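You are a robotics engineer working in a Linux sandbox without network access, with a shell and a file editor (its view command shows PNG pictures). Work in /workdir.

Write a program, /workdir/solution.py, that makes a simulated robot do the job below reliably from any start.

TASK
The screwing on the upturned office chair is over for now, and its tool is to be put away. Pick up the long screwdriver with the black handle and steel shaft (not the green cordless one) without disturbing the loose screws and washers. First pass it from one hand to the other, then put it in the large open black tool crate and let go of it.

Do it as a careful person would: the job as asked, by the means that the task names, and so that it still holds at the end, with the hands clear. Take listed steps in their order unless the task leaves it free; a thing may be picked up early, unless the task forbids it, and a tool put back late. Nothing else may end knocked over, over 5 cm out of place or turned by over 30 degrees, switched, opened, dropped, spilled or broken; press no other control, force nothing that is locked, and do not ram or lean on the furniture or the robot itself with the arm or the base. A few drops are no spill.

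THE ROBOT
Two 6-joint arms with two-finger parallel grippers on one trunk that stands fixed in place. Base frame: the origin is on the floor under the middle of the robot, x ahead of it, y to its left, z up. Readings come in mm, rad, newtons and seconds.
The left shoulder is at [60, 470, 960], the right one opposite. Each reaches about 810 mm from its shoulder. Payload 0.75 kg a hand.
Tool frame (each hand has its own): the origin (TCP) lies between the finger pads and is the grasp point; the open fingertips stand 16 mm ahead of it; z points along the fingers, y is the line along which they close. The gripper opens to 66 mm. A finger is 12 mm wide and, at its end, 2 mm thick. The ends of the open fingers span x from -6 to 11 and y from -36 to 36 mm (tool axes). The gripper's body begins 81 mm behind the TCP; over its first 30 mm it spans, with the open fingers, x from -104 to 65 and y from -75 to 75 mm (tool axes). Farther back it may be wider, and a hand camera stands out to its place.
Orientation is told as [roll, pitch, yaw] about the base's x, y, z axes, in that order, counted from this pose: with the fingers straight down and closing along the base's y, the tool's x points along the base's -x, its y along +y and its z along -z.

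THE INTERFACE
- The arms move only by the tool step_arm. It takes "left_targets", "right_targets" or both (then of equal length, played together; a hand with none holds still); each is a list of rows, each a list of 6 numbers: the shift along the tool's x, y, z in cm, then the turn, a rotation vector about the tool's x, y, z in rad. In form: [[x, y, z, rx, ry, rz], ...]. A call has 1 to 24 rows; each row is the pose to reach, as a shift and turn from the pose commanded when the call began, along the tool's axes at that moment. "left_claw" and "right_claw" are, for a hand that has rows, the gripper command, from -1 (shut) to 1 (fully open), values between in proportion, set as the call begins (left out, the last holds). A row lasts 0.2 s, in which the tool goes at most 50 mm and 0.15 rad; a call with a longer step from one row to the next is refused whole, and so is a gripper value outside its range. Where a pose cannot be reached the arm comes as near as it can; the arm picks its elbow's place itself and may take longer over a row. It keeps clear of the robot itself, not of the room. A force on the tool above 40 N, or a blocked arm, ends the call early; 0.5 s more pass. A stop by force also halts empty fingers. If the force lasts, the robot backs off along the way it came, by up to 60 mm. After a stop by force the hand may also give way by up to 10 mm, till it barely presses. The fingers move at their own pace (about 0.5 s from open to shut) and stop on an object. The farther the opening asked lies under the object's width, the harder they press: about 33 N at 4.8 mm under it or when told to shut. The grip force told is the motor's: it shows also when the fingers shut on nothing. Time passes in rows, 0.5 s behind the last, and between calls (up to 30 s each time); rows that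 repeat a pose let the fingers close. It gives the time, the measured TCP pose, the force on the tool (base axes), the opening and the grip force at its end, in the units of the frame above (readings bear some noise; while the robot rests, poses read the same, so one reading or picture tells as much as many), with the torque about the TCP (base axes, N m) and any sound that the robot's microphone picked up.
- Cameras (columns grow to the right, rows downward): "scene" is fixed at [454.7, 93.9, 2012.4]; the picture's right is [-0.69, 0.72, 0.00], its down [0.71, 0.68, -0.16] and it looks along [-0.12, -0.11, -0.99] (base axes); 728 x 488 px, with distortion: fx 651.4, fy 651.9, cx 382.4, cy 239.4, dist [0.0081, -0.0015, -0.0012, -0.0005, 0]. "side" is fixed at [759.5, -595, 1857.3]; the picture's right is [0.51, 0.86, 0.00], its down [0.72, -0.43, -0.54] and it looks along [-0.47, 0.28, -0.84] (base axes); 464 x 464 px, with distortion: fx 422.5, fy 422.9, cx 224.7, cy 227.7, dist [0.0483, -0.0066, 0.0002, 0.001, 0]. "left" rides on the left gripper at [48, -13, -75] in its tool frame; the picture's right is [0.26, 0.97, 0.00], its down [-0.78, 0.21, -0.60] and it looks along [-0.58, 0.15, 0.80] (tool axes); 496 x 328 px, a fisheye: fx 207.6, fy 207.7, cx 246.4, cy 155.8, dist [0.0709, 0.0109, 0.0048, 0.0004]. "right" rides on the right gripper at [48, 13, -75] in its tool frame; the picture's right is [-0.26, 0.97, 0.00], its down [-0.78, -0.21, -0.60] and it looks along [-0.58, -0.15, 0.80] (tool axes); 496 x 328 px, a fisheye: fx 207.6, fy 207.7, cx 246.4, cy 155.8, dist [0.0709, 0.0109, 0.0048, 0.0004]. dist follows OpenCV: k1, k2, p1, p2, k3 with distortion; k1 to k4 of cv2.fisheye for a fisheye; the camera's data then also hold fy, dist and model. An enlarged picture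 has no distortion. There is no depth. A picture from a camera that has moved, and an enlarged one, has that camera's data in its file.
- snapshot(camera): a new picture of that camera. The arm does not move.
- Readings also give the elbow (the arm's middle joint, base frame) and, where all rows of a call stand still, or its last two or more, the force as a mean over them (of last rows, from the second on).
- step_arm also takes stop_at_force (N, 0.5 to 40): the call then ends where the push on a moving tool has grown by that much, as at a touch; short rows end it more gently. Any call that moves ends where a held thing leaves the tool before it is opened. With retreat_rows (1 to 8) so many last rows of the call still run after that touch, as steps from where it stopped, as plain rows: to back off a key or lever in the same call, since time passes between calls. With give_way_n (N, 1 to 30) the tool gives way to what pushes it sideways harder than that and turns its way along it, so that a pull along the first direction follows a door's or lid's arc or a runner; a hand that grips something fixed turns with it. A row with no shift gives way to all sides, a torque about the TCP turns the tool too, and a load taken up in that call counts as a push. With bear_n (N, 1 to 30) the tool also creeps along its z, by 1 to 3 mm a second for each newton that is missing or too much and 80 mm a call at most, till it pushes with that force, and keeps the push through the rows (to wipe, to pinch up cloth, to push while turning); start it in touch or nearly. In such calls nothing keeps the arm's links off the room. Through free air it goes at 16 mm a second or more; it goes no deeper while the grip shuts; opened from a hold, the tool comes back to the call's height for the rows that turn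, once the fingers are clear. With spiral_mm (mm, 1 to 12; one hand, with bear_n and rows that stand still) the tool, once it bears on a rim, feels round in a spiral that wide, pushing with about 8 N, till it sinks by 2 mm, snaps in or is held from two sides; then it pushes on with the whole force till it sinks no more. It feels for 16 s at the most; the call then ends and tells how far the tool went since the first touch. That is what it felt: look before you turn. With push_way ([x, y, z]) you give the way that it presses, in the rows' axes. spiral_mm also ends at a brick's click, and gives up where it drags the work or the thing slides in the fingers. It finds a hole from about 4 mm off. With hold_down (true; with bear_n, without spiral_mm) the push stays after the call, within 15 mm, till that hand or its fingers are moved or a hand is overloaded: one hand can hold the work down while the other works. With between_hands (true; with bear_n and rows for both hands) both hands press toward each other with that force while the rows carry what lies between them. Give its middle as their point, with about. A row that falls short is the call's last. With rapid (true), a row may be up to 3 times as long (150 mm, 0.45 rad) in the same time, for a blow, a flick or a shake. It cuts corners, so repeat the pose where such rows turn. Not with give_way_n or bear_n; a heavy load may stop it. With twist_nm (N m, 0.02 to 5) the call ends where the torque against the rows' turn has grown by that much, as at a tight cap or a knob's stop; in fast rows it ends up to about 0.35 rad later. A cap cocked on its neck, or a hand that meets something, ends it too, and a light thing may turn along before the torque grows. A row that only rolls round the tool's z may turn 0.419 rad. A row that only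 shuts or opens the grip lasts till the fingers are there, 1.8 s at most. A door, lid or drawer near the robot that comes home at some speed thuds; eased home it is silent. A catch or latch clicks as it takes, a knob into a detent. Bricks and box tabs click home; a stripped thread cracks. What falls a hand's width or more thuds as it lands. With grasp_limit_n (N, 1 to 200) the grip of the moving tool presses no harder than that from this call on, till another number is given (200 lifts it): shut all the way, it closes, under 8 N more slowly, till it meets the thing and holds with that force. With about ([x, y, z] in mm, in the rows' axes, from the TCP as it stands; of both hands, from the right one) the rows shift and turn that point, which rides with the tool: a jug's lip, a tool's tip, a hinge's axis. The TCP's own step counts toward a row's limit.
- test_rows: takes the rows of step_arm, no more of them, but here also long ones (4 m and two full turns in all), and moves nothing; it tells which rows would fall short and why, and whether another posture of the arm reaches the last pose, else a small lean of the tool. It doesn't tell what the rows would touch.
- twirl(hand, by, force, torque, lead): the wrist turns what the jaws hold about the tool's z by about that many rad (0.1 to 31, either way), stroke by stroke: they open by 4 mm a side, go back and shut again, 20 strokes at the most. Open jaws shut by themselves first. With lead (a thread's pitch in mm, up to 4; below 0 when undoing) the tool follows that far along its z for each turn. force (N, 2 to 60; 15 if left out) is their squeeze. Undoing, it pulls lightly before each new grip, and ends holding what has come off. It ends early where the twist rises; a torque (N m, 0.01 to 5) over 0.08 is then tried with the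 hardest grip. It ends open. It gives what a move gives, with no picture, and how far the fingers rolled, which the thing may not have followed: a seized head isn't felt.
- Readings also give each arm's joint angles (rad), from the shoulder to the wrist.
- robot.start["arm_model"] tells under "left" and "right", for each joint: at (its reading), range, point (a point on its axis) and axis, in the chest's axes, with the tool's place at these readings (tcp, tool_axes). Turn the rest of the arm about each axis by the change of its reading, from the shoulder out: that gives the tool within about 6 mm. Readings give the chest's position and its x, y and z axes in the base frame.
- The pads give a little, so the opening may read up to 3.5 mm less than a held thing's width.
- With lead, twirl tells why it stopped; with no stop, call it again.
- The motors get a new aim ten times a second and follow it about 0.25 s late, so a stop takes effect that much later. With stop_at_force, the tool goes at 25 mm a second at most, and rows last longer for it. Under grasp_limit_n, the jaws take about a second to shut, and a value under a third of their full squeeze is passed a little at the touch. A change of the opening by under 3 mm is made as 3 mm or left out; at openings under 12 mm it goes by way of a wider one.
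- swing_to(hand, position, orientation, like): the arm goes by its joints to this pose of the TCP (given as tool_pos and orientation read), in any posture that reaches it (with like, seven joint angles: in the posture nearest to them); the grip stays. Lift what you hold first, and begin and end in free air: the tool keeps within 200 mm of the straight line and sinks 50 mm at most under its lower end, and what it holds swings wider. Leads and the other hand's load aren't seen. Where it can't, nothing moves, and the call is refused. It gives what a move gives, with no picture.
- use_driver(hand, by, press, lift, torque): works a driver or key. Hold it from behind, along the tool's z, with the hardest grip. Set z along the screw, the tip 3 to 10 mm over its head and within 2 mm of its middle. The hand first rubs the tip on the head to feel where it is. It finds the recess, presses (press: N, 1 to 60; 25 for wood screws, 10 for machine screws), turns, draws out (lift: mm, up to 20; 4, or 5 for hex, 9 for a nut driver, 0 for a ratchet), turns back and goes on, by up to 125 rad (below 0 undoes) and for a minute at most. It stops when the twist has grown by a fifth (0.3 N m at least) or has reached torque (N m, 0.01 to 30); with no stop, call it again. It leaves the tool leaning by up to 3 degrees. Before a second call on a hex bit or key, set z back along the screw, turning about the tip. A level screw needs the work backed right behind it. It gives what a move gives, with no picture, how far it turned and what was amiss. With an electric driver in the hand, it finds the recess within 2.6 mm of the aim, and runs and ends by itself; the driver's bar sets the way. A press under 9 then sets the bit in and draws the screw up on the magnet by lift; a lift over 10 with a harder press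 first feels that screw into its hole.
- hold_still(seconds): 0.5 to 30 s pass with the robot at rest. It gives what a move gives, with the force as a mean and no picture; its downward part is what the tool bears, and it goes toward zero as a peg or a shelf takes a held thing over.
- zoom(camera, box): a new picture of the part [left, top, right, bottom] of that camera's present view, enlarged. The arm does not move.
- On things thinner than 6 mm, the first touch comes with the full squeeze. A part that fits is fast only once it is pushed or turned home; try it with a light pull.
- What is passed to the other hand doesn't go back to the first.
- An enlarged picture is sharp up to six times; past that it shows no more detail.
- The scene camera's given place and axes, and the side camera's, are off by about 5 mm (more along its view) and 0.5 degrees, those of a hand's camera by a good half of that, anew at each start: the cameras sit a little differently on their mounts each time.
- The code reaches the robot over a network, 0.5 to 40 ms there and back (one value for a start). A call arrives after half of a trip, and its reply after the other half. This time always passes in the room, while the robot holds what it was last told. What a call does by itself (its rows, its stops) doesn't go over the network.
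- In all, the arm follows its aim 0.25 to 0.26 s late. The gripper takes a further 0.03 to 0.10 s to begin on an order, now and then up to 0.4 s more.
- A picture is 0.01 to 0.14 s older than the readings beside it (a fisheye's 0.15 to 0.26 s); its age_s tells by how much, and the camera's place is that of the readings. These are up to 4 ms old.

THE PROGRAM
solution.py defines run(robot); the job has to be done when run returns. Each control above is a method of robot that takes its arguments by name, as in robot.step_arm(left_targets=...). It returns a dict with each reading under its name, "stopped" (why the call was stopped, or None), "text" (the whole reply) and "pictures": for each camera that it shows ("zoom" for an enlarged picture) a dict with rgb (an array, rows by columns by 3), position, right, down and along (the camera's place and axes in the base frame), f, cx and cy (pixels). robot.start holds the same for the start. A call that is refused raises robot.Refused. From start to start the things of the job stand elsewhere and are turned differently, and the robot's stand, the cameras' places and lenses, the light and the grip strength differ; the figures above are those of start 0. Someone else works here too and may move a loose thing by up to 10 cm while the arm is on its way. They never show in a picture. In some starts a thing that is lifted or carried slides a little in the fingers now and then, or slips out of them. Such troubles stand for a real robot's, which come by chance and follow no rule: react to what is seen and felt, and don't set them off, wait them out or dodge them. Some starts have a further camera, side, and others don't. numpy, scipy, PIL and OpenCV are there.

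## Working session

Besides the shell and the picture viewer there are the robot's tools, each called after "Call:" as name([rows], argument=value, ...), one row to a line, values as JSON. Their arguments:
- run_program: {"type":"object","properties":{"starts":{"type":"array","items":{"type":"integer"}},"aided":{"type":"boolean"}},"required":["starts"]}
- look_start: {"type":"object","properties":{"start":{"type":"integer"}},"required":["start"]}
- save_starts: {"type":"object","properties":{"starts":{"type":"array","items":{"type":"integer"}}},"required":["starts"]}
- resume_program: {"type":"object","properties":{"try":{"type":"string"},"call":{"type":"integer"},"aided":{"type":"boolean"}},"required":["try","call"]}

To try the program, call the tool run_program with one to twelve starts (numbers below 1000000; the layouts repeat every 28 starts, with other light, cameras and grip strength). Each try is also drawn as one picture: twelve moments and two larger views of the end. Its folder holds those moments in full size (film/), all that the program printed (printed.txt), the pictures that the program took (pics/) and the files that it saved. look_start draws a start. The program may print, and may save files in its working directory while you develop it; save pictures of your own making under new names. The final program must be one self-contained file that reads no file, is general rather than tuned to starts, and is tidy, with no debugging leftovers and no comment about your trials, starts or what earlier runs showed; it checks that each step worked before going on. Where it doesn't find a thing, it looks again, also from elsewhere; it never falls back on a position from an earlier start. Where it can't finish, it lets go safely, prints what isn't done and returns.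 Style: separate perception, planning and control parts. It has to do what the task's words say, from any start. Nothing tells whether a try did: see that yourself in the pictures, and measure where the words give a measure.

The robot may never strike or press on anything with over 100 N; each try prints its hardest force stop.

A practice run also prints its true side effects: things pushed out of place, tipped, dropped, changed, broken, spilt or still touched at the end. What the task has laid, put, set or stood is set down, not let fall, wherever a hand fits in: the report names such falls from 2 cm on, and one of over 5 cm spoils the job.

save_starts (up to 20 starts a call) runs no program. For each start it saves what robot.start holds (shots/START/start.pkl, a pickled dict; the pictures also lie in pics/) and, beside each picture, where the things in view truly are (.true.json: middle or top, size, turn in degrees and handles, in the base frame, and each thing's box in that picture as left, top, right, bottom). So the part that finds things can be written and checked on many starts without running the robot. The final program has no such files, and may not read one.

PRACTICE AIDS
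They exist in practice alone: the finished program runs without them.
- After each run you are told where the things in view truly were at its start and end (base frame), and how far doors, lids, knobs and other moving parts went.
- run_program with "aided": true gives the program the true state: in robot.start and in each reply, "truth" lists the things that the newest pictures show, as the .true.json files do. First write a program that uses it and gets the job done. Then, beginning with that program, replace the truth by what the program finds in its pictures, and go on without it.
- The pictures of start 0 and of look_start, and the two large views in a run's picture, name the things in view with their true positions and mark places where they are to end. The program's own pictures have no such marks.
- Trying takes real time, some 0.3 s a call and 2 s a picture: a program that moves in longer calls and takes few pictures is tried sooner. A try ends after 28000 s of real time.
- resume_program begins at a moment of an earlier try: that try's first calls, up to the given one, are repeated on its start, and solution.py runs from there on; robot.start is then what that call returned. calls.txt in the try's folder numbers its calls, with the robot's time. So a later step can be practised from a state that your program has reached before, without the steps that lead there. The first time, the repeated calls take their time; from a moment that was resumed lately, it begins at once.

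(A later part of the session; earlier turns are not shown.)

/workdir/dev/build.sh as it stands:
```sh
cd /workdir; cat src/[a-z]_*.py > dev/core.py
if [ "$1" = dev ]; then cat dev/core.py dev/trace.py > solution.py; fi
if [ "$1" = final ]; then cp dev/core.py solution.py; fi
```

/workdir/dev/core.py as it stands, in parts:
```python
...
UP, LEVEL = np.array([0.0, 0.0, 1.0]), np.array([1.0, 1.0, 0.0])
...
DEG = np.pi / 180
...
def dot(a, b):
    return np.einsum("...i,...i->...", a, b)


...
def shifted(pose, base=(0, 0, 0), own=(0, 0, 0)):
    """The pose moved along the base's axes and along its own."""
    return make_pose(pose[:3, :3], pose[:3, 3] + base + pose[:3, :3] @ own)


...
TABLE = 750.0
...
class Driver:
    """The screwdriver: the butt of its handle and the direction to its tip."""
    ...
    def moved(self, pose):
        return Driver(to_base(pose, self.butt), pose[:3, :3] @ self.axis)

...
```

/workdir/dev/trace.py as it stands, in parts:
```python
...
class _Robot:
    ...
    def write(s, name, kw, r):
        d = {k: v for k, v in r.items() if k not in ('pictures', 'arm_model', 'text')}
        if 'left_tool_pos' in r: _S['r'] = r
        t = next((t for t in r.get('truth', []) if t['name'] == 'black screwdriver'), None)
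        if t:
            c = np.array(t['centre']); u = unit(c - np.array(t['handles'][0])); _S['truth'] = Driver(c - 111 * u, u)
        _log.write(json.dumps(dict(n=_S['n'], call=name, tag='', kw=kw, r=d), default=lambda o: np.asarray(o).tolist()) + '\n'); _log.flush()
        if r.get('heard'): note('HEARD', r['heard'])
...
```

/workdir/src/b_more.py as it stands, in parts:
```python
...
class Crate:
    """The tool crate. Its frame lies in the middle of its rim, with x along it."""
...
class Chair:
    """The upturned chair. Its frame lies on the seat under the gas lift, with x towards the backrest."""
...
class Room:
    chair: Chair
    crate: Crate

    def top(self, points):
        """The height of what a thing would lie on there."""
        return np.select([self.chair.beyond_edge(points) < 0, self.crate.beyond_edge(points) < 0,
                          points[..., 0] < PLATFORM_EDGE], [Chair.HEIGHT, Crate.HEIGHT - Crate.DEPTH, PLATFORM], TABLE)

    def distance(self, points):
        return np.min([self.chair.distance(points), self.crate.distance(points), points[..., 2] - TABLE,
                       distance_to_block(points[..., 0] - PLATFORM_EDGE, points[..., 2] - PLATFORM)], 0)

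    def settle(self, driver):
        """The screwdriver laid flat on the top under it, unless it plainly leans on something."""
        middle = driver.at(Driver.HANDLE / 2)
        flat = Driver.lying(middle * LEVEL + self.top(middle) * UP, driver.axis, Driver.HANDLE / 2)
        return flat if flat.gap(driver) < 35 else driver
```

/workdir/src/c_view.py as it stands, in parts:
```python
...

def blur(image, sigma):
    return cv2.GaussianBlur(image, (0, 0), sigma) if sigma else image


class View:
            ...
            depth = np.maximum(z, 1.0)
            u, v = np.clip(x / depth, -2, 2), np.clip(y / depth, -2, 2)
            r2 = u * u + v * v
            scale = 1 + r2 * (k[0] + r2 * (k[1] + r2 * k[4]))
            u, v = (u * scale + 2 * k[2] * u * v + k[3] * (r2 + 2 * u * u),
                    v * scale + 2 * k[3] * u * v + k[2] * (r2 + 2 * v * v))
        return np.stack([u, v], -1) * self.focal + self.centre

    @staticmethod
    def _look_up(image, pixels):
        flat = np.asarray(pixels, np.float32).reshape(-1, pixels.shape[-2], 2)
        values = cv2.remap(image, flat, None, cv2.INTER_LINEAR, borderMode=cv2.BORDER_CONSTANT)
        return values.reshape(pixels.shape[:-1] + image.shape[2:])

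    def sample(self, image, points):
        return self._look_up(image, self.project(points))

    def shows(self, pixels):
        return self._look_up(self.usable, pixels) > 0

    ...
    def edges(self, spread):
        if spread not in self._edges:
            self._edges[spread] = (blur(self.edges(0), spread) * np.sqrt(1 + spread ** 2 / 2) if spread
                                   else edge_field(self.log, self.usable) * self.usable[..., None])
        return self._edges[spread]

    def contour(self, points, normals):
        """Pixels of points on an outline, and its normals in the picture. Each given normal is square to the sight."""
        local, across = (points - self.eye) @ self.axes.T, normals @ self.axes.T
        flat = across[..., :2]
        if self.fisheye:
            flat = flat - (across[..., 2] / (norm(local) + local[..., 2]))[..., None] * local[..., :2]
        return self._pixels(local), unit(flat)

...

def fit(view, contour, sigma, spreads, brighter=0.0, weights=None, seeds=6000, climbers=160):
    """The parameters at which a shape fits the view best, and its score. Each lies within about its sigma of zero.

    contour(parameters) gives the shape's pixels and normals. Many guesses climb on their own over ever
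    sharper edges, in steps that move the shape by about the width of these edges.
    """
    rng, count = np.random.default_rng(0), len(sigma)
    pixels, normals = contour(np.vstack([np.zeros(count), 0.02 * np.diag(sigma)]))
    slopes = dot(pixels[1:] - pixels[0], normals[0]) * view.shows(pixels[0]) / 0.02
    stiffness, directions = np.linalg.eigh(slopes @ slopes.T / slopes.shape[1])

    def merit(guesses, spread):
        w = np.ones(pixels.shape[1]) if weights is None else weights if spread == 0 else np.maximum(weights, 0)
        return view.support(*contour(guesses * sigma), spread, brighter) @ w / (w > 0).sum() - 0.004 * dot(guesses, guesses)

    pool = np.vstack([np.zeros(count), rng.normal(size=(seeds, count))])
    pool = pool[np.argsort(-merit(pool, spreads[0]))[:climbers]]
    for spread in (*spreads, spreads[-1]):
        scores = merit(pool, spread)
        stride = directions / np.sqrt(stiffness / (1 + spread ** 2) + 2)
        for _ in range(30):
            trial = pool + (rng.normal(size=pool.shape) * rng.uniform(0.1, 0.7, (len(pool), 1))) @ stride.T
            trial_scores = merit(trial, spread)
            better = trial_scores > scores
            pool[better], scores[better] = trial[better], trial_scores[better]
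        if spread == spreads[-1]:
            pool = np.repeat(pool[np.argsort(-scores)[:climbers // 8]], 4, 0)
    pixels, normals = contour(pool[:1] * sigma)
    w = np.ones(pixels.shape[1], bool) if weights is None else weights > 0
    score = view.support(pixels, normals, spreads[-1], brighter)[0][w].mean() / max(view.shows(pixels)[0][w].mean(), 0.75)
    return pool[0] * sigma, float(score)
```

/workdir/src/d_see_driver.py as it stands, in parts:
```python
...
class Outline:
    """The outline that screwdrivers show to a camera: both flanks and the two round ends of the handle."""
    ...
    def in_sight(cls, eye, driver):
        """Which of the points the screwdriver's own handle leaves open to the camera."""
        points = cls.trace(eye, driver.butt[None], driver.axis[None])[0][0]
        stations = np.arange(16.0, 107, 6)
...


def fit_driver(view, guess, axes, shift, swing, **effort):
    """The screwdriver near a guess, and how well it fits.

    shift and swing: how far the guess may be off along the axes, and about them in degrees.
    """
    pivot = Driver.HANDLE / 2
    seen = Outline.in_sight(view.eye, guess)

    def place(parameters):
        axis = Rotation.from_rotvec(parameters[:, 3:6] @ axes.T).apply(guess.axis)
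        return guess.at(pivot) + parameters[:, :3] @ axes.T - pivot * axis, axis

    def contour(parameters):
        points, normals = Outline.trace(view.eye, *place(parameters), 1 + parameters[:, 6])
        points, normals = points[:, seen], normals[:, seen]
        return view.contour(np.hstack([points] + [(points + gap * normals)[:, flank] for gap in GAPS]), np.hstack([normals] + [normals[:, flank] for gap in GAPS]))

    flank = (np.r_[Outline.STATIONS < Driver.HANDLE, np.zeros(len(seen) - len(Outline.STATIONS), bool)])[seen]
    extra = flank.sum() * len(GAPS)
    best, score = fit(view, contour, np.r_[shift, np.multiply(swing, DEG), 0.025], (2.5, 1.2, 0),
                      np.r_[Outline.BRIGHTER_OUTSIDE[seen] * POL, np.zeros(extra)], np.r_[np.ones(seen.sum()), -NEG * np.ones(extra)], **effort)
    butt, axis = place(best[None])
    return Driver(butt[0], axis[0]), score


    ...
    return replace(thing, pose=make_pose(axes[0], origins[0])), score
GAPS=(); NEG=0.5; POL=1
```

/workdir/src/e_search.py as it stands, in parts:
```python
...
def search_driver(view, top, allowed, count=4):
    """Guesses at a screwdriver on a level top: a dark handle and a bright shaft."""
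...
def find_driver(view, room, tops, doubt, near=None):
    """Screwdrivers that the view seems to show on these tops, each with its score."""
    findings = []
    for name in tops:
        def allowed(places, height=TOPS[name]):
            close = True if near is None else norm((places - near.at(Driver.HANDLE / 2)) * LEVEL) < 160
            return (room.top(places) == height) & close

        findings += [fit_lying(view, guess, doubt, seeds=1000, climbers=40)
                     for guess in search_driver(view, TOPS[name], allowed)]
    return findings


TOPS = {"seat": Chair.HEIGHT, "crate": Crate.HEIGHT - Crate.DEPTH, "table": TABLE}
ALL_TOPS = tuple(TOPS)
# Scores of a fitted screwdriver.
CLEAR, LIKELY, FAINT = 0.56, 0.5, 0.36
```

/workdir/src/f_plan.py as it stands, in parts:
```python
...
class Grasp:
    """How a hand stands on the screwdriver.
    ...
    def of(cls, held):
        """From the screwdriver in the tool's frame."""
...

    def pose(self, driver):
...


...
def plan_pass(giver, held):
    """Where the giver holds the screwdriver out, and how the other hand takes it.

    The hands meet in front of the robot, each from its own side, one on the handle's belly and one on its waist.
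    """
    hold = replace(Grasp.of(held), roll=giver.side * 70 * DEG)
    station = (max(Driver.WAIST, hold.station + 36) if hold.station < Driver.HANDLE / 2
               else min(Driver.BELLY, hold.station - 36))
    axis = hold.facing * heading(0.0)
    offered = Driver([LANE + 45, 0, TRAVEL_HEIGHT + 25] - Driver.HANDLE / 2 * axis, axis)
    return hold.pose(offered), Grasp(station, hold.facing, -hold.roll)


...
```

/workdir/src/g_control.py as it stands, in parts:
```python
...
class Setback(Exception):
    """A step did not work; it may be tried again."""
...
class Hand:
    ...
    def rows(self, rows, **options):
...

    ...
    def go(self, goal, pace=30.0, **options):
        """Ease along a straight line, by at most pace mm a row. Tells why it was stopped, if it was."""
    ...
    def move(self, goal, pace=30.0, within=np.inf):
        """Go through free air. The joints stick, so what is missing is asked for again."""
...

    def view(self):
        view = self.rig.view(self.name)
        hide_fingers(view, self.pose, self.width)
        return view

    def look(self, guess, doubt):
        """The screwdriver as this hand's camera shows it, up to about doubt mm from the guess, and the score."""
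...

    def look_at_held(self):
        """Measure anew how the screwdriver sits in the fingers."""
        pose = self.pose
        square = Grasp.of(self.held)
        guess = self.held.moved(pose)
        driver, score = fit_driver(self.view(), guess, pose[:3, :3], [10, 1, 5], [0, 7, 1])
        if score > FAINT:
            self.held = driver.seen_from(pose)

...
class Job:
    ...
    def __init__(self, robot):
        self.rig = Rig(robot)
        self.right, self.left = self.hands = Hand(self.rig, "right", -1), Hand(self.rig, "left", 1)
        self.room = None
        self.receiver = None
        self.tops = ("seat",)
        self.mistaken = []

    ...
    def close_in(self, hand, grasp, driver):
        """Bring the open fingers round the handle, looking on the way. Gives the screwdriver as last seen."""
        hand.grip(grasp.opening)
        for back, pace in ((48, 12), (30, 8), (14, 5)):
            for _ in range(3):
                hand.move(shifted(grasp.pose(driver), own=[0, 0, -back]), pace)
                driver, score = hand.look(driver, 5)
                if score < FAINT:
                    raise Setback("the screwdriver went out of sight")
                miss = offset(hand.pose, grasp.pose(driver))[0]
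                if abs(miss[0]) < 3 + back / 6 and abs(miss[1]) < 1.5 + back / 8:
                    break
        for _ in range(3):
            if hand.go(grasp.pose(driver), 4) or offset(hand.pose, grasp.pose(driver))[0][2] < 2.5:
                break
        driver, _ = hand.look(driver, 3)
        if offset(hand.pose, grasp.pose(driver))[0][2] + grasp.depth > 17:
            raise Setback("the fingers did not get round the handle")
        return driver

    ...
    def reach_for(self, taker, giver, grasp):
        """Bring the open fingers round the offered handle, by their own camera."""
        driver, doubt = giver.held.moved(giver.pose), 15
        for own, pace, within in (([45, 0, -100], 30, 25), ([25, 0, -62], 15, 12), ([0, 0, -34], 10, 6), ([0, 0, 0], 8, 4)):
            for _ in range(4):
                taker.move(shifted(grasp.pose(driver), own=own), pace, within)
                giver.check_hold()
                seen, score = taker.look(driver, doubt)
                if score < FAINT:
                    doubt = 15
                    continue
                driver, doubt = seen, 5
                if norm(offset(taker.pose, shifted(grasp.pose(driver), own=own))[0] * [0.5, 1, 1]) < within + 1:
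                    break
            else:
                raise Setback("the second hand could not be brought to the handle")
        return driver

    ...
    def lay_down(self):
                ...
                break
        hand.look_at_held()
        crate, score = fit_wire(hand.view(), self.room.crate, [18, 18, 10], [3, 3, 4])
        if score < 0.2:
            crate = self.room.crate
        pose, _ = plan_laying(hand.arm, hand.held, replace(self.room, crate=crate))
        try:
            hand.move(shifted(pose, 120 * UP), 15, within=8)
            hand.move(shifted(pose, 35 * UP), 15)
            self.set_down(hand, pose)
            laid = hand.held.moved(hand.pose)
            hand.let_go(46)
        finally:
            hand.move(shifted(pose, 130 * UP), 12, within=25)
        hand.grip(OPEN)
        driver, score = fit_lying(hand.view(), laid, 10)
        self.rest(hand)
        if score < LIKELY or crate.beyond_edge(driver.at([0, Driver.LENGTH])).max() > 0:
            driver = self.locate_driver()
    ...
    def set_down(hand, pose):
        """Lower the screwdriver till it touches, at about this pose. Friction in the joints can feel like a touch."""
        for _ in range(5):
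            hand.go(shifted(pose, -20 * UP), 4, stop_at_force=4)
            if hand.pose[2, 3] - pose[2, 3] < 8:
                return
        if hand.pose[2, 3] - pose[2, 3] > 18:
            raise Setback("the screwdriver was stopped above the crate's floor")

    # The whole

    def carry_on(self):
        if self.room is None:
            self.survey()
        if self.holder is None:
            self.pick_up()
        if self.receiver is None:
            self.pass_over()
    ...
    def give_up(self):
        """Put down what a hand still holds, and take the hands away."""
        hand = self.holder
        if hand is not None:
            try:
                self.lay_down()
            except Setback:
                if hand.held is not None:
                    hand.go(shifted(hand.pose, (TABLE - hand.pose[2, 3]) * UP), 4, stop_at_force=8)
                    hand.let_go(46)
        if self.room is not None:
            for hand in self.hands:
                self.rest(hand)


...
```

```bash
cd /workdir && python - <<'EOF'
import re
def sub(path, old, new):
    s=open(path).read(); assert s.count(old)==1,(path,old,s.count(old)); open(path,'w').write(s.replace(old,new))
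sub('src/c_view.py','''def fit(view, contour, sigma, spreads, brighter=0.0, weights=None, seeds=6000, climbers=160):
    """The parameters at which a shape fits the view best, and its score. Each lies within about its sigma of zero.

    contour(parameters) gives the shape's pixels and normals. Many guesses climb on their own over ever
    sharper edges, in steps that move the shape by about the width of these edges.
    """''','''def fit(view, contour, sigma, spreads, brighter=0.0, bare=0, seeds=6000, climbers=160):
    """The parameters at which a shape fits the view best, and its score. Each lies within about its sigma of zero.

    contour(parameters) gives the shape's pixels and normals; the last bare of them lie beside it, where
    no edge belongs. Many guesses climb on their own over ever sharper edges, in steps that move the
    shape by about the width of these edges.
    """''')
sub('src/c_view.py','''    stiffness, directions = np.linalg.eigh(slopes @ slopes.T / slopes.shape[1])

    def merit(guesses, spread):
        w = np.ones(pixels.shape[1]) if weights is None else weights if spread == 0 else np.maximum(weights, 0)
        return view.support(*contour(guesses * sigma), spread, brighter) @ w / (w > 0).sum() - 0.004 * dot(guesses, guesses)
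''','''    stiffness, directions = np.linalg.eigh(slopes @ slopes.T / slopes.shape[1])
    edged = pixels.shape[1] - bare

    def merit(guesses, spread):
        support = view.support(*contour(guesses * sigma), spread, brighter)
        stray = 0.0 if spread else 0.6 * support[:, edged:].sum(1)
        return (support[:, :edged].sum(1) - stray) / edged - 0.004 * dot(guesses, guesses)
''')
sub('src/c_view.py','''    w = np.ones(pixels.shape[1], bool) if weights is None else weights > 0
    score = view.support(pixels, normals, spreads[-1], brighter)[0][w].mean() / max(view.shows(pixels)[0][w].mean(), 0.75)
    return pool[0] * sigma, float(score)
''','''    support, shown = view.support(pixels, normals, spreads[-1], brighter), view.shows(pixels)
    return pool[0] * sigma, float(support[0, :edged].mean() / max(shown[0, :edged].mean(), 0.75))

''')
sub('src/c_view.py','''        """Pixels of points on an outline, and its normals in the picture. Each given normal is square to the sight."""''',
'''        """An outline's pixels and its normals in the picture, from points with normals square to the sight."""''')
sub('src/d_see_driver.py','''    seen = Outline.in_sight(view.eye, guess)
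''','''    seen = Outline.in_sight(view.eye, guess)
    flank = np.flatnonzero(seen[:len(Outline.STATIONS)] & (Outline.STATIONS < Driver.HANDLE))
''')
sub('src/d_see_driver.py','''        points, normals = points[:, seen], normals[:, seen]
        return view.contour(np.hstack([points] + [(points + gap * normals)[:, flank] for gap in GAPS]), np.hstack([normals] + [normals[:, flank] for gap in GAPS]))

    flank = (np.r_[Outline.STATIONS < Driver.HANDLE, np.zeros(len(seen) - len(Outline.STATIONS), bool)])[seen]
    extra = flank.sum() * len(GAPS)
    best, score = fit(view, contour, np.r_[shift, np.multiply(swing, DEG), 0.025], (2.5, 1.2, 0),
                      np.r_[Outline.BRIGHTER_OUTSIDE[seen] * POL, np.zeros(extra)], np.r_[np.ones(seen.sum()), -NEG * np.ones(extra)], **effort)
''','''        beside = points[:, flank] + 4 * normals[:, flank]
        return view.contour(np.hstack([points[:, seen], beside]), np.hstack([normals[:, seen], normals[:, flank]]))

    best, score = fit(view, contour, np.r_[shift, np.multiply(swing, DEG), 0.025], (2.5, 1.2, 0),
                      np.r_[Outline.BRIGHTER_OUTSIDE[seen], np.zeros(len(flank))], len(flank), **effort)
''')
sub('src/d_see_driver.py','GAPS=(); NEG=0.5; POL=1\n','')
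sub('src/e_search.py','''


TOPS = {"seat": Chair.HEIGHT, "crate": Crate.HEIGHT - Crate.DEPTH, "table": TABLE}
ALL_TOPS = tuple(TOPS)
# Scores of a fitted screwdriver.
CLEAR, LIKELY, FAINT = 0.56, 0.5, 0.36
''','\n')
sub('src/e_search.py','''    for name in tops:
        def allowed(places, height=TOPS[name]):''','''    for top in tops:
        def allowed(places, height=top):''')
sub('src/e_search.py','search_driver(view, TOPS[name], allowed)','search_driver(view, top, allowed)')
sub('src/e_search.py','on these tops, each with its score','on tops of these heights, each with its score')
sub('src/c_view.py','''def blur(image, sigma):''','''# Scores of a fitted screwdriver.
CLEAR, LIKELY, FAINT = 0.56, 0.5, 0.36


def blur(image, sigma):''')
sub('src/b_more.py','''    crate: Crate

''','''    crate: Crate

    TOPS = (Chair.HEIGHT, Crate.HEIGHT - Crate.DEPTH, TABLE)

''')
s=open('src/g_control.py').read()
s=s.replace('self.tops = ("seat",)','self.tops = (Chair.HEIGHT,)').replace('ALL_TOPS','Room.TOPS')
open('src/g_control.py','w').write(s)
sub('src/g_control.py','''        square = Grasp.of(self.held)
        guess = self.held.moved(pose)
        driver, score = fit_driver(self.view(), guess, pose[:3, :3], [10, 1, 5], [0, 7, 1])''','''        driver, score = fit_driver(self.view(), self.held.moved(pose), pose[:3, :3], [7, 1, 3], [0, 6, 1])''')
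sub('src/g_control.py','''                driver, score = hand.look(driver, 5)''','''                driver, score = hand.look(driver, 4)''')
sub('src/g_control.py','''driver, doubt = seen, 5''','''driver, doubt = seen, 3''')
sub('src/g_control.py','''    def view(self):
        view = self.rig.view(self.name)''','''    def sink(self, lowest):
        """Let the hand creep down till it, or what it holds, rests on something. Tells whether it does."""
        still = 0
        while still < 2 and self.pose[2, 3] > lowest:
            before = self.pose
            self.rows(np.zeros((10, 6)), bear_n=2, push_way=(-UP @ before[:3, :3]).tolist())
            still = still + 1 if before[2, 3] - self.pose[2, 3] < 1.5 else 0
        return still == 2

    def view(self):
        view = self.rig.view(self.name)''')
sub('src/g_control.py','''            hand.move(shifted(pose, 35 * UP), 15)
            self.set_down(hand, pose)
''','''            hand.move(shifted(pose, 30 * UP), 12, within=12)
            if not hand.sink(pose[2, 3] - 30) or hand.pose[2, 3] > pose[2, 3] + 25:
                raise Setback("the screwdriver did not come to rest on the crate's floor")
''')
s=open('src/g_control.py').read()
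a=s.index('    @staticmethod\n    def set_down'); b=s.index('    # The whole')
s=s[:a]+s[b:]
s=s.replace('hand.go(shifted(hand.pose, (TABLE - hand.pose[2, 3]) * UP), 4, stop_at_force=8)','hand.sink(TABLE)')
open('src/g_control.py','w').write(s)
sub('src/f_plan.py','Grasp(station, hold.facing, -hold.roll)','Grasp(station, hold.facing, -hold.roll, depth=3.0)')
EOF
sh dev/build.sh dev && python -c "import ast;ast.parse(open('solution.py').read())" && echo ok
```

```text
ok
```

Call:
run_program(starts=[8,10,11,13,15,16,17,18], aided=true)

```text
start 8: the program ran to its end; ended at 139 s after 66 calls; force stops 0; side effects: none; picture: runs/009_start8/film.png
truly, at the start (base frame, mm): black screwdriver middle [593.0, -320.0, 838.0], turned -147.0 degrees; open tool crate middle [346.0, 60.0, 800.0], turned 92.0 degrees; castor middle [496.0, -365.0, 1269.0], turned -90.0 degrees; wheels of the front right castor middle [496.0, -367.0, 1282.0], turned to -0.0 degrees (shut 0.0, open 360.0); castor middle [547.0, -4.0, 1269.0], turned -90.0 degrees; wheels of the front left castor middle [547.0, -6.0, 1282.0], turned to -0.0 degrees (shut 0.0, open 360.0); cross-head screw middle [658.0, -10.0, 815.0], turned -90.0 degrees; long cross-head screw middle [606.0, -158.0, 829.0], turned -37.0 degrees; scrap of clear wrapping film middle [516.0, -375.0, 830.0], its own corners [[496.0, -338.0, 825.0], [486.0, -407.0, 825.0], [535.0, -409.0, 825.0], [544.0, -351.0, 825.0]], 87% lying open; cross-head screw middle [604.0, -181.0, 829.0], turned -62.0 degrees; cross-head screw middle [615.0, -187.0, 829.0], turned -78.0 degrees; washer middle [619.0, -199.0, 826.0], turned -90.0 degrees; cross-head screw middle [709.0, -87.0, 829.0], turned 62.0 degrees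; cross-head screw middle [704.0, -108.0, 829.0], turned 18.0 degrees
truly, at the end (base frame, mm): black screwdriver middle [349.0, 55.0, 767.0], turned 5.0 degrees; open tool crate middle [346.0, 60.0, 800.0], turned 92.0 degrees; scrap of clear wrapping film middle [516.0, -375.0, 830.0], its own corners [[496.0, -338.0, 825.0], [486.0, -407.0, 825.0], [535.0, -409.0, 825.0], [544.0, -351.0, 825.0]], 87% lying open; cross-head screw middle [463.0, 450.0, 758.0], turned -82.0 degrees; cross-head screw middle [463.0, 492.0, 758.0], turned -114.0 degrees; cross-head screw middle [468.0, 474.0, 758.0], turned -126.0 degrees; cross-head screw middle [474.0, 424.0, 758.0], turned 174.0 degrees; red screw tray middle [480.0, 460.0, 762.0], turned -90.0 degrees; cross-head screw middle [492.0, 468.0, 758.0], turned 140.0 degrees; cross-head screw middle [501.0, 427.0, 758.0], turned -54.0 degrees; cross-head screw middle [565.0, -415.0, 815.0], turned -90.0 degrees; castor middle [496.0, -365.0, 1268.0], turned -90.0 degrees; washer middle [463.0, 606.0, 755.0], turned -90.0 degrees; wheels of the front right castor middle [496.0, -367.0, 1282.0], turned to -0.0 degrees (shut 0.0, open 360.0); washer middle [458.0, 627.0, 755.0], turned -90.0 degrees; washer middle [485.0, 601.0, 755.0], turned -90.0 degrees
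truly, parts that move: wheels of the front right castor turns from 0 (shut) to 360 (open) degrees: -0 at the start, -0 to -0 on the way, -0 at the end; wheels of the front left castor turns from 0 (shut) to 360 (open) degrees: -0 at the start, -0 to -0 on the way, -0 at the end; front right castor socket turns from 0 (shut) to 360 (open) degrees: -0 at the start, -0 to -0 on the way, -0 at the end; tilt tension knob turns from 0 (shut) to 1080 (open) degrees: 360 at the start, 360 to 360 on the way, 360 at the end; front right plate thread slides from 0 (shut) to 0 (open) mm: -0 at the start, -0 to -0 on the way, -0 at the end; tilt housing turns from 0 (shut) to 14 (open) degrees: -0 at the start, -0 to -0 on the way, -0 at the end; front left plate thread slides from 0 (shut) to 0 (open) mm: -0 at the start, -0 to -0 on the way, -0 at the end; left front armrest thread slides from 0 (shut) to 0 (open) mm: -0 at the start, -0 to -0 on the way, -0 at the end
Done: the screwdriver was passed to the other hand and lies in the crate.

start 10: the program ran to its end; ended at 135 s after 63 calls; force stops 0; side effects: none; picture: runs/009_start10/film.png
truly, at the start (base frame, mm): black screwdriver middle [693.0, -320.0, 838.0], turned -147.0 degrees; open tool crate middle [362.0, 129.0, 800.0], turned -77.0 degrees; left front armrest thread middle [625.0, 0.0, 790.0], slid to -0.0 (shut 0.0, open 0.0); castor middle [647.0, -4.0, 1269.0], turned -90.0 degrees; wheels of the front left castor middle [647.0, -6.0, 1282.0], turned to -0.0 degrees (shut 0.0, open 360.0)
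truly, at the end (base frame, mm): black screwdriver middle [372.0, 125.0, 769.0], turned 18.0 degrees; open tool crate middle [362.0, 129.0, 800.0], turned -77.0 degrees; scrap of clear wrapping film middle [616.0, -375.0, 830.0], its own corners [[596.0, -338.0, 825.0], [586.0, -407.0, 825.0], [635.0, -409.0, 825.0], [644.0, -351.0, 825.0]], 87% lying open; red screw tray middle [580.0, 460.0, 762.0], turned -90.0 degrees; castor middle [596.0, -365.0, 1268.0], turned -90.0 degrees; wheels of the front right castor middle [596.0, -367.0, 1282.0], turned to -0.0 degrees (shut 0.0, open 360.0); left bench drawer middle [435.0, 546.0, 623.0], slid to 0.0 (shut 0.0, open 330.0); blue washer tray middle [580.0, 620.0, 762.0], turned -90.0 degrees; cross-head screw middle [665.0, -415.0, 815.0], turned -90.0 degrees
truly, parts that move: left front armrest thread slides from 0 (shut) to 0 (open) mm: -0 at the start, -0 to -0 on the way, -0 at the end; wheels of the front left castor turns from 0 (shut) to 360 (open) degrees: -0 at the start, -0 to -0 on the way, 0 at the end; wheels of the front right castor turns from 0 (shut) to 360 (open) degrees: -0 at the start, -0 to -0 on the way, -0 at the end; left bench drawer slides from 0 (shut) to 330 (open) mm: 0 at the start, 0 to 0 on the way, 0 at the end; front right plate thread slides from 0 (shut) to 0 (open) mm: -0 at the start, -0 to -0 on the way, -0 at the end; tilt tension knob turns from 0 (shut) to 1080 (open) degrees: 360 at the start, 360 to 360 on the way, 360 at the end; tilt housing turns from 0 (shut) to 14 (open) degrees: -0 at the start, -0 to -0 on the way, -0 at the end; front left plate thread slides from 0 (shut) to 0 (open) mm: -0 at the start, -0 to -0 on the way, -0 at the end
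Done: the screwdriver was passed to the other hand and lies in the crate.

start 11: the program ran to its end; ended at 143 s after 65 calls; force stops 0; side effects: none; picture: runs/009_start11/film.png
truly, at the start (base frame, mm): black screwdriver middle [643.0, -320.0, 838.0], turned -147.0 degrees; open tool crate middle [334.0, 99.0, 800.0], turned 79.0 degrees; castor middle [546.0, -365.0, 1269.0], turned -90.0 degrees; wheels of the front right castor middle [546.0, -367.0, 1282.0], turned to -0.0 degrees (shut 0.0, open 360.0); castor middle [597.0, -4.0, 1269.0], turned -90.0 degrees; wheels of the front left castor middle [597.0, -6.0, 1282.0], turned to -0.0 degrees (shut 0.0, open 360.0); long cross-head screw middle [656.0, -158.0, 829.0], turned -37.0 degrees; cross-head screw middle [708.0, -10.0, 815.0], turned -90.0 degrees; right bench drawer middle [385.0, -71.0, 623.0], slid to 0.0 (shut 0.0, open 330.0); cross-head screw middle [654.0, -181.0, 829.0], turned -62.0 degrees; scrap of clear wrapping film middle [566.0, -375.0, 830.0], its own corners [[546.0, -338.0, 825.0], [536.0, -407.0, 825.0], [585.0, -409.0, 825.0], [594.0, -351.0, 825.0]], 87% lying open; cross-head screw middle [665.0, -187.0, 829.0], turned -78.0 degrees
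truly, at the end (base frame, mm): black screwdriver middle [336.0, 111.0, 769.0], turned 175.0 degrees; open tool crate middle [334.0, 99.0, 800.0], turned 79.0 degrees; cross-head screw middle [513.0, 450.0, 758.0], turned -82.0 degrees; cross-head screw middle [513.0, 492.0, 758.0], turned -114.0 degrees; scrap of clear wrapping film middle [566.0, -375.0, 830.0], its own corners [[546.0, -338.0, 825.0], [536.0, -407.0, 825.0], [585.0, -409.0, 825.0], [594.0, -351.0, 825.0]], 87% lying open; cross-head screw middle [518.0, 474.0, 758.0], turned -126.0 degrees; cross-head screw middle [524.0, 424.0, 758.0], turned 174.0 degrees; front right castor socket middle [546.0, -349.0, 1230.0], turned to 0.0 degrees (shut 0.0, open 360.0); red screw tray middle [530.0, 460.0, 762.0], turned -90.0 degrees; cross-head screw middle [542.0, 468.0, 758.0], turned 140.0 degrees; cross-head screw middle [551.0, 427.0, 758.0], turned -54.0 degrees; washer middle [518.0, 579.0, 755.0], turned -90.0 degrees; castor middle [546.0, -365.0, 1268.0], turned -90.0 degrees; washer middle [513.0, 606.0, 755.0], turned -90.0 degrees; wheels of the front right castor middle [546.0, -367.0, 1282.0], turned to -0.0 degrees (shut 0.0, open 360.0); washer middle [508.0, 627.0, 755.0], turned -90.0 degrees
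truly, parts that move: wheels of the front right castor turns from 0 (shut) to 360 (open) degrees: -0 at the start, -0 to -0 on the way, -0 at the end; wheels of the front left castor turns from 0 (shut) to 360 (open) degrees: -0 at the start, -0 to -0 on the way, 0 at the end; right bench drawer slides from 0 (shut) to 330 (open) mm: 0 at the start, 0 to 0 on the way, 0 at the end; front right castor socket turns from 0 (shut) to 360 (open) degrees: 0 at the start, 0 to 0 on the way, 0 at the end; tilt tension knob turns from 0 (shut) to 1080 (open) degrees: 360 at the start, 360 to 360 on the way, 360 at the end; front right plate thread slides from 0 (shut) to 0 (open) mm: -0 at the start, -0 to -0 on the way, -0 at the end; tilt housing turns from 0 (shut) to 14 (open) degrees: -0 at the start, -0 to -0 on the way, -0 at the end; front left plate thread slides from 0 (shut) to 0 (open) mm: -0 at the start, -0 to -0 on the way, -0 at the end
Done: the screwdriver was passed to the other hand and lies in the crate.

start 13: the program ran to its end; ended at 158 s after 72 calls; force stops 0; side effects: none; picture: runs/009_start13/film.png
truly, at the start (base frame, mm): black screwdriver middle [693.0, -320.0, 838.0], turned -147.0 degrees; open tool crate middle [337.0, 209.0, 800.0], turned 90.0 degrees; castor middle [647.0, -4.0, 1269.0], turned -90.0 degrees; wheels of the front left castor middle [647.0, -6.0, 1282.0], turned to -0.0 degrees (shut 0.0, open 360.0); right bench drawer middle [435.0, -71.0, 623.0], slid to 0.0 (shut 0.0, open 330.0)
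truly, at the end (base frame, mm): black screwdriver middle [323.0, 197.0, 769.0], turned 2.0 degrees; open tool crate middle [333.0, 209.0, 800.0], turned 91.0 degrees; cross-head screw middle [573.0, 425.0, 758.0], turned 174.0 degrees; red screw tray middle [580.0, 460.0, 762.0], turned -90.0 degrees; scrap of clear wrapping film middle [616.0, -375.0, 830.0], its own corners [[596.0, -338.0, 825.0], [586.0, -406.0, 825.0], [635.0, -409.0, 825.0], [644.0, -350.0, 825.0]], 87% lying open; cross-head screw middle [601.0, 427.0, 758.0], turned -54.0 degrees; castor middle [596.0, -365.0, 1268.0], turned -90.0 degrees; left bench drawer middle [435.0, 546.0, 623.0], slid to 0.0 (shut 0.0, open 330.0); wheels of the front right castor middle [596.0, -367.0, 1282.0], turned to -0.0 degrees (shut 0.0, open 360.0); blue washer tray middle [580.0, 620.0, 762.0], turned -90.0 degrees; cross-head screw middle [665.0, -415.0, 815.0], turned -90.0 degrees
truly, parts that move: wheels of the front left castor turns from 0 (shut) to 360 (open) degrees: -0 at the start, -0 to -0 on the way, -0 at the end; right bench drawer slides from 0 (shut) to 330 (open) mm: 0 at the start, 0 to 0 on the way, 0 at the end; wheels of the front right castor turns from 0 (shut) to 360 (open) degrees: -0 at the start, -0 to -0 on the way, -0 at the end; left bench drawer slides from 0 (shut) to 330 (open) mm: 0 at the start, 0 to 0 on the way, 0 at the end; tilt tension knob turns from 0 (shut) to 1080 (open) degrees: 360 at the start, 360 to 360 on the way, 360 at the end; front right plate thread slides from 0 (shut) to 0 (open) mm: -0 at the start, -0 to -0 on the way, -0 at the end; tilt housing turns from 0 (shut) to 14 (open) degrees: -0 at the start, -0 to -0 on the way, -0 at the end; front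 left plate thread slides from 0 (shut) to 0 (open) mm: -0 at the start, -0 to -0 on the way, -0 at the end
Done: the screwdriver was passed to the other hand and lies in the crate.

start 15: the program ran to its end; ended at 148 s after 69 calls; force stops 0; side effects: none; picture: runs/009_start15/film.png
truly, at the start (base frame, mm): black screwdriver middle [593.0, -320.0, 838.0], turned -147.0 degrees; open tool crate middle [325.0, 238.0, 800.0], turned -84.0 degrees; castor middle [547.0, -4.0, 1269.0], turned -90.0 degrees; wheels of the front left castor middle [547.0, -6.0, 1282.0], turned to -0.0 degrees (shut 0.0, open 360.0); long cross-head screw middle [606.0, -158.0, 829.0], turned -37.0 degrees; cross-head screw middle [463.0, 450.0, 758.0], turned -82.0 degrees
truly, at the end (base frame, mm): black screwdriver middle [323.0, 241.0, 769.0], turned 8.0 degrees; open tool crate middle [336.0, 239.0, 800.0], turned -84.0 degrees; scrap of clear wrapping film middle [516.0, -375.0, 830.0], its own corners [[496.0, -338.0, 825.0], [486.0, -406.0, 825.0], [535.0, -409.0, 825.0], [544.0, -351.0, 825.0]], 87% lying open; cross-head screw middle [463.0, 450.0, 758.0], turned -82.0 degrees; cross-head screw middle [468.0, 474.0, 758.0], turned -126.0 degrees; cross-head screw middle [474.0, 424.0, 758.0], turned 174.0 degrees; front right castor socket middle [496.0, -349.0, 1230.0], turned to 0.0 degrees (shut 0.0, open 360.0); red screw tray middle [480.0, 460.0, 762.0], turned -90.0 degrees; cross-head screw middle [492.0, 468.0, 758.0], turned 140.0 degrees; cross-head screw middle [501.0, 427.0, 758.0], turned -54.0 degrees; washer middle [468.0, 579.0, 755.0], turned -90.0 degrees; cross-head screw middle [565.0, -415.0, 815.0], turned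 -90.0 degrees; castor middle [496.0, -365.0, 1268.0], turned -90.0 degrees; wheels of the front right castor middle [496.0, -367.0, 1282.0], turned to -0.0 degrees (shut 0.0, open 360.0); washer middle [463.0, 606.0, 755.0], turned -90.0 degrees; washer middle [492.0, 578.0, 755.0], turned -90.0 degrees
truly, parts that move: wheels of the front left castor turns from 0 (shut) to 360 (open) degrees: -0 at the start, -0 to -0 on the way, -0 at the end; wheels of the front right castor turns from 0 (shut) to 360 (open) degrees: -0 at the start, -0 to -0 on the way, -0 at the end; front right castor socket turns from 0 (shut) to 360 (open) degrees: 0 at the start, 0 to 0 on the way, 0 at the end; front right plate thread slides from 0 (shut) to 0 (open) mm: -0 at the start, -0 to -0 on the way, -0 at the end; tilt tension knob turns from 0 (shut) to 1080 (open) degrees: 360 at the start, 360 to 360 on the way, 360 at the end; tilt housing turns from 0 (shut) to 14 (open) degrees: -0 at the start, -0 to -0 on the way, -0 at the end; front left plate thread slides from 0 (shut) to 0 (open) mm: -0 at the start, -0 to -0 on the way, -0 at the end; driver bit turns from 0 (shut) to 360 (open) degrees: 0 at the start, 0 to 0 on the way, 0 at the end
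Done: the screwdriver was passed to the other hand and lies in the crate.

start 16: the program ran to its end; ended at 143 s after 66 calls; force stops 0; side effects: none; picture: runs/009_start16/film.png
truly, at the start (base frame, mm): black screwdriver middle [593.0, -320.0, 838.0], turned -147.0 degrees; open tool crate middle [343.0, 173.0, 800.0], turned -86.0 degrees; castor middle [547.0, -4.0, 1269.0], turned -90.0 degrees; wheels of the front left castor middle [547.0, -6.0, 1282.0], turned to -0.0 degrees (shut 0.0, open 360.0)
truly, at the end (base frame, mm): black screwdriver middle [350.0, 149.0, 767.0], turned 2.0 degrees; open tool crate middle [347.0, 173.0, 800.0], turned -86.0 degrees; scrap of clear wrapping film middle [516.0, -375.0, 830.0], its own corners [[496.0, -338.0, 825.0], [486.0, -406.0, 825.0], [535.0, -409.0, 825.0], [544.0, -350.0, 825.0]], 87% lying open; cross-head screw middle [468.0, 474.0, 758.0], turned -126.0 degrees; red screw tray middle [480.0, 460.0, 762.0], turned -90.0 degrees; front right castor socket middle [496.0, -349.0, 1230.0], turned to 0.0 degrees (shut 0.0, open 360.0); cross-head screw middle [492.0, 469.0, 758.0], turned 140.0 degrees; cross-head screw middle [501.0, 427.0, 758.0], turned -54.0 degrees; washer middle [468.0, 580.0, 755.0], turned -90.0 degrees; cross-head screw middle [565.0, -415.0, 815.0], turned -90.0 degrees; washer middle [463.0, 606.0, 755.0], turned -90.0 degrees; castor middle [496.0, -365.0, 1268.0], turned -90.0 degrees; wheels of the front right castor middle [496.0, -367.0, 1282.0], turned to -0.0 degrees (shut 0.0, open 360.0); washer middle [492.0, 578.0, 755.0], turned -90.0 degrees; washer middle [458.0, 627.0, 755.0], turned -90.0 degrees; washer middle [485.0,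 601.0, 755.0], turned -90.0 degrees
truly, parts that move: wheels of the front left castor turns from 0 (shut) to 360 (open) degrees: -0 at the start, -0 to -0 on the way, -0 at the end; wheels of the front right castor turns from 0 (shut) to 360 (open) degrees: -0 at the start, -0 to -0 on the way, -0 at the end; front right castor socket turns from 0 (shut) to 360 (open) degrees: 0 at the start, 0 to 0 on the way, 0 at the end; tilt tension knob turns from 0 (shut) to 1080 (open) degrees: 360 at the start, 360 to 360 on the way, 360 at the end; tilt housing turns from 0 (shut) to 14 (open) degrees: -0 at the start, -0 to -0 on the way, -0 at the end; front left plate thread slides from 0 (shut) to 0 (open) mm: -0 at the start, -0 to -0 on the way, -0 at the end; driver bit turns from 0 (shut) to 360 (open) degrees: 0 at the start, 0 to 0 on the way, 0 at the end; screw-in key slides from 0 (shut) to 3 (open) mm: -0 at the start, -0 to -0 on the way, -0 at the end
Done: the screwdriver was passed to the other hand and lies in the crate.

start 17: the program ran to its end; ended at 142 s after 67 calls; force stops 0; side effects: none; picture: runs/009_start17/film.png
truly, at the start (base frame, mm): black screwdriver middle [693.0, -370.0, 838.0], turned -147.0 degrees; open tool crate middle [416.0, 34.0, 800.0], turned -91.0 degrees; front right castor socket middle [596.0, -399.0, 1230.0], turned to 0.0 degrees (shut 0.0, open 360.0); castor middle [596.0, -415.0, 1269.0], turned -90.0 degrees; wheels of the front right castor middle [596.0, -417.0, 1282.0], turned to -0.0 degrees (shut 0.0, open 360.0); scrap of clear wrapping film middle [616.0, -425.0, 830.0], its own corners [[596.0, -388.0, 825.0], [586.0, -456.0, 825.0], [635.0, -459.0, 825.0], [644.0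, -400.0, 825.0]], 87% lying open; cross-head screw middle [665.0, -465.0, 815.0], turned -90.0 degrees; cross-head screw middle [704.0, -231.0, 829.0], turned -62.0 degrees; left front armrest thread middle [625.0, -50.0, 790.0], slid to -0.0 (shut 0.0, open 0.0); cross-head screw middle [715.0, -237.0, 829.0], turned -77.0 degrees; long cross-head screw middle [706.0, -208.0, 829.0], turned -37.0 degrees; washer middle [719.0, -249.0, 826.0], turned -90.0 degrees; castor middle [647.0, -54.0, 1269.0], turned -90.0 degrees; wheels of the front left castor middle [647.0, -56.0, 1282.0], turned to -0.0 degrees (shut 0.0, open 360.0); tilt tension knob middle [790.0, -246.0, 911.0], turned to 360.0 degrees (shut 0.0, open 1080.0); front right plate thread middle [745.0, -331.0, 790.0], slid to -0.0 (shut 0.0, open 0.0)
truly, at the end (base frame, mm): black screwdriver middle [408.0, 53.0, 769.0], turned 2.0 degrees; open tool crate middle [408.0, 35.0, 800.0], turned -91.0 degrees; scrap of clear wrapping film middle [616.0, -425.0, 830.0], its own corners [[596.0, -388.0, 825.0], [586.0, -456.0, 825.0], [635.0, -459.0, 825.0], [644.0, -400.0, 825.0]], 87% lying open; front right castor socket middle [596.0, -399.0, 1230.0], turned to 0.0 degrees (shut 0.0, open 360.0); red screw tray middle [580.0, 410.0, 762.0], turned -90.0 degrees; castor middle [596.0, -415.0, 1268.0], turned -90.0 degrees; blue washer tray middle [580.0, 570.0, 762.0], turned -90.0 degrees; wheels of the front right castor middle [596.0, -417.0, 1282.0], turned to -0.0 degrees (shut 0.0, open 360.0); left bench drawer middle [435.0, 496.0, 623.0], slid to 0.0 (shut 0.0, open 330.0); cross-head screw middle [665.0, -465.0, 815.0], turned -90.0 degrees
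truly, parts that move: front right castor socket turns from 0 (shut) to 360 (open) degrees: 0 at the start, 0 to 0 on the way, 0 at the end; wheels of the front right castor turns from 0 (shut) to 360 (open) degrees: -0 at the start, -0 to -0 on the way, -0 at the end; left front armrest thread slides from 0 (shut) to 0 (open) mm: -0 at the start, -0 to -0 on the way, -0 at the end; wheels of the front left castor turns from 0 (shut) to 360 (open) degrees: -0 at the start, -0 to -0 on the way, -0 at the end; tilt tension knob turns from 0 (shut) to 1080 (open) degrees: 360 at the start, 360 to 360 on the way, 360 at the end; front right plate thread slides from 0 (shut) to 0 (open) mm: -0 at the start, -0 to -0 on the way, -0 at the end; right bench drawer slides from 0 (shut) to 330 (open) mm: 0 at the start, 0 to 0 on the way, 0 at the end; left bench drawer slides from 0 (shut) to 330 (open) mm: 0 at the start, 0 to 0 on the way, 0 at the end
Done: the screwdriver was passed to the other hand and lies in the crate.

start 18: the program ran to its end; ended at 133 s after 62 calls; force stops 0; side effects: none; picture: runs/009_start18/film.png
truly, at the start (base frame, mm): black screwdriver middle [693.0, -370.0, 838.0], turned -147.0 degrees; open tool crate middle [371.0, 137.0, 800.0], turned -82.0 degrees; castor middle [647.0, -54.0, 1269.0], turned -90.0 degrees; wheels of the front left castor middle [647.0, -56.0, 1282.0], turned to -0.0 degrees (shut 0.0, open 360.0)
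truly, at the end (base frame, mm): black screwdriver middle [374.0, 130.0, 767.0], turned 12.0 degrees; open tool crate middle [371.0, 137.0, 800.0], turned -82.0 degrees; cross-head screw middle [563.0, 442.0, 758.0], turned -114.0 degrees; cross-head screw middle [563.0, 400.0, 758.0], turned -82.0 degrees; cross-head screw middle [568.0, 424.0, 758.0], turned -126.0 degrees; scrap of clear wrapping film middle [616.0, -425.0, 830.0], its own corners [[596.0, -388.0, 825.0], [586.0, -456.0, 825.0], [635.0, -459.0, 825.0], [644.0, -400.0, 825.0]], 87% lying open; cross-head screw middle [573.0, 375.0, 758.0], turned 174.0 degrees; red screw tray middle [580.0, 410.0, 762.0], turned -90.0 degrees; washer middle [568.0, 530.0, 755.0], turned -90.0 degrees; washer middle [563.0, 556.0, 755.0], turned -90.0 degrees; cross-head screw middle [592.0, 419.0, 758.0], turned 140.0 degrees; washer middle [558.0, 577.0, 755.0], turned -90.0 degrees; washer middle [592.0, 528.0, 755.0], turned -90.0 degrees; cross-head screw middle [601.0, 377.0, 758.0], turned -54.0 degrees; washer middle [585.0, 551.0, 755.0], turned -90.0 degrees; washer middle [564.0, 599.0, 755.0], turned -90.0 degrees
truly, parts that move: wheels of the front left castor turns from 0 (shut) to 360 (open) degrees: -0 at the start, -0 to -0 on the way, -0 at the end; wheels of the front right castor turns from 0 (shut) to 360 (open) degrees: -0 at the start, -0 to -0 on the way, -0 at the end; tilt tension knob turns from 0 (shut) to 1080 (open) degrees: 360 at the start, 360 to 360 on the way, 360 at the end; front right plate thread slides from 0 (shut) to 0 (open) mm: -0 at the start, -0 to -0 on the way, -0 at the end; tilt housing turns from 0 (shut) to 14 (open) degrees: -0 at the start, -0 to -0 on the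 way, -0 at the end; front left plate thread slides from 0 (shut) to 0 (open) mm: -0 at the start, -0 to -0 on the way, -0 at the end; right bench drawer slides from 0 (shut) to 330 (open) mm: 0 at the start, 0 to 0 on the way, 0 at the end; driver bit turns from 0 (shut) to 360 (open) degrees: 0 at the start, 0 to 0 on the way, 0 at the end
Done: the screwdriver was passed to the other hand and lies in the crate.
```

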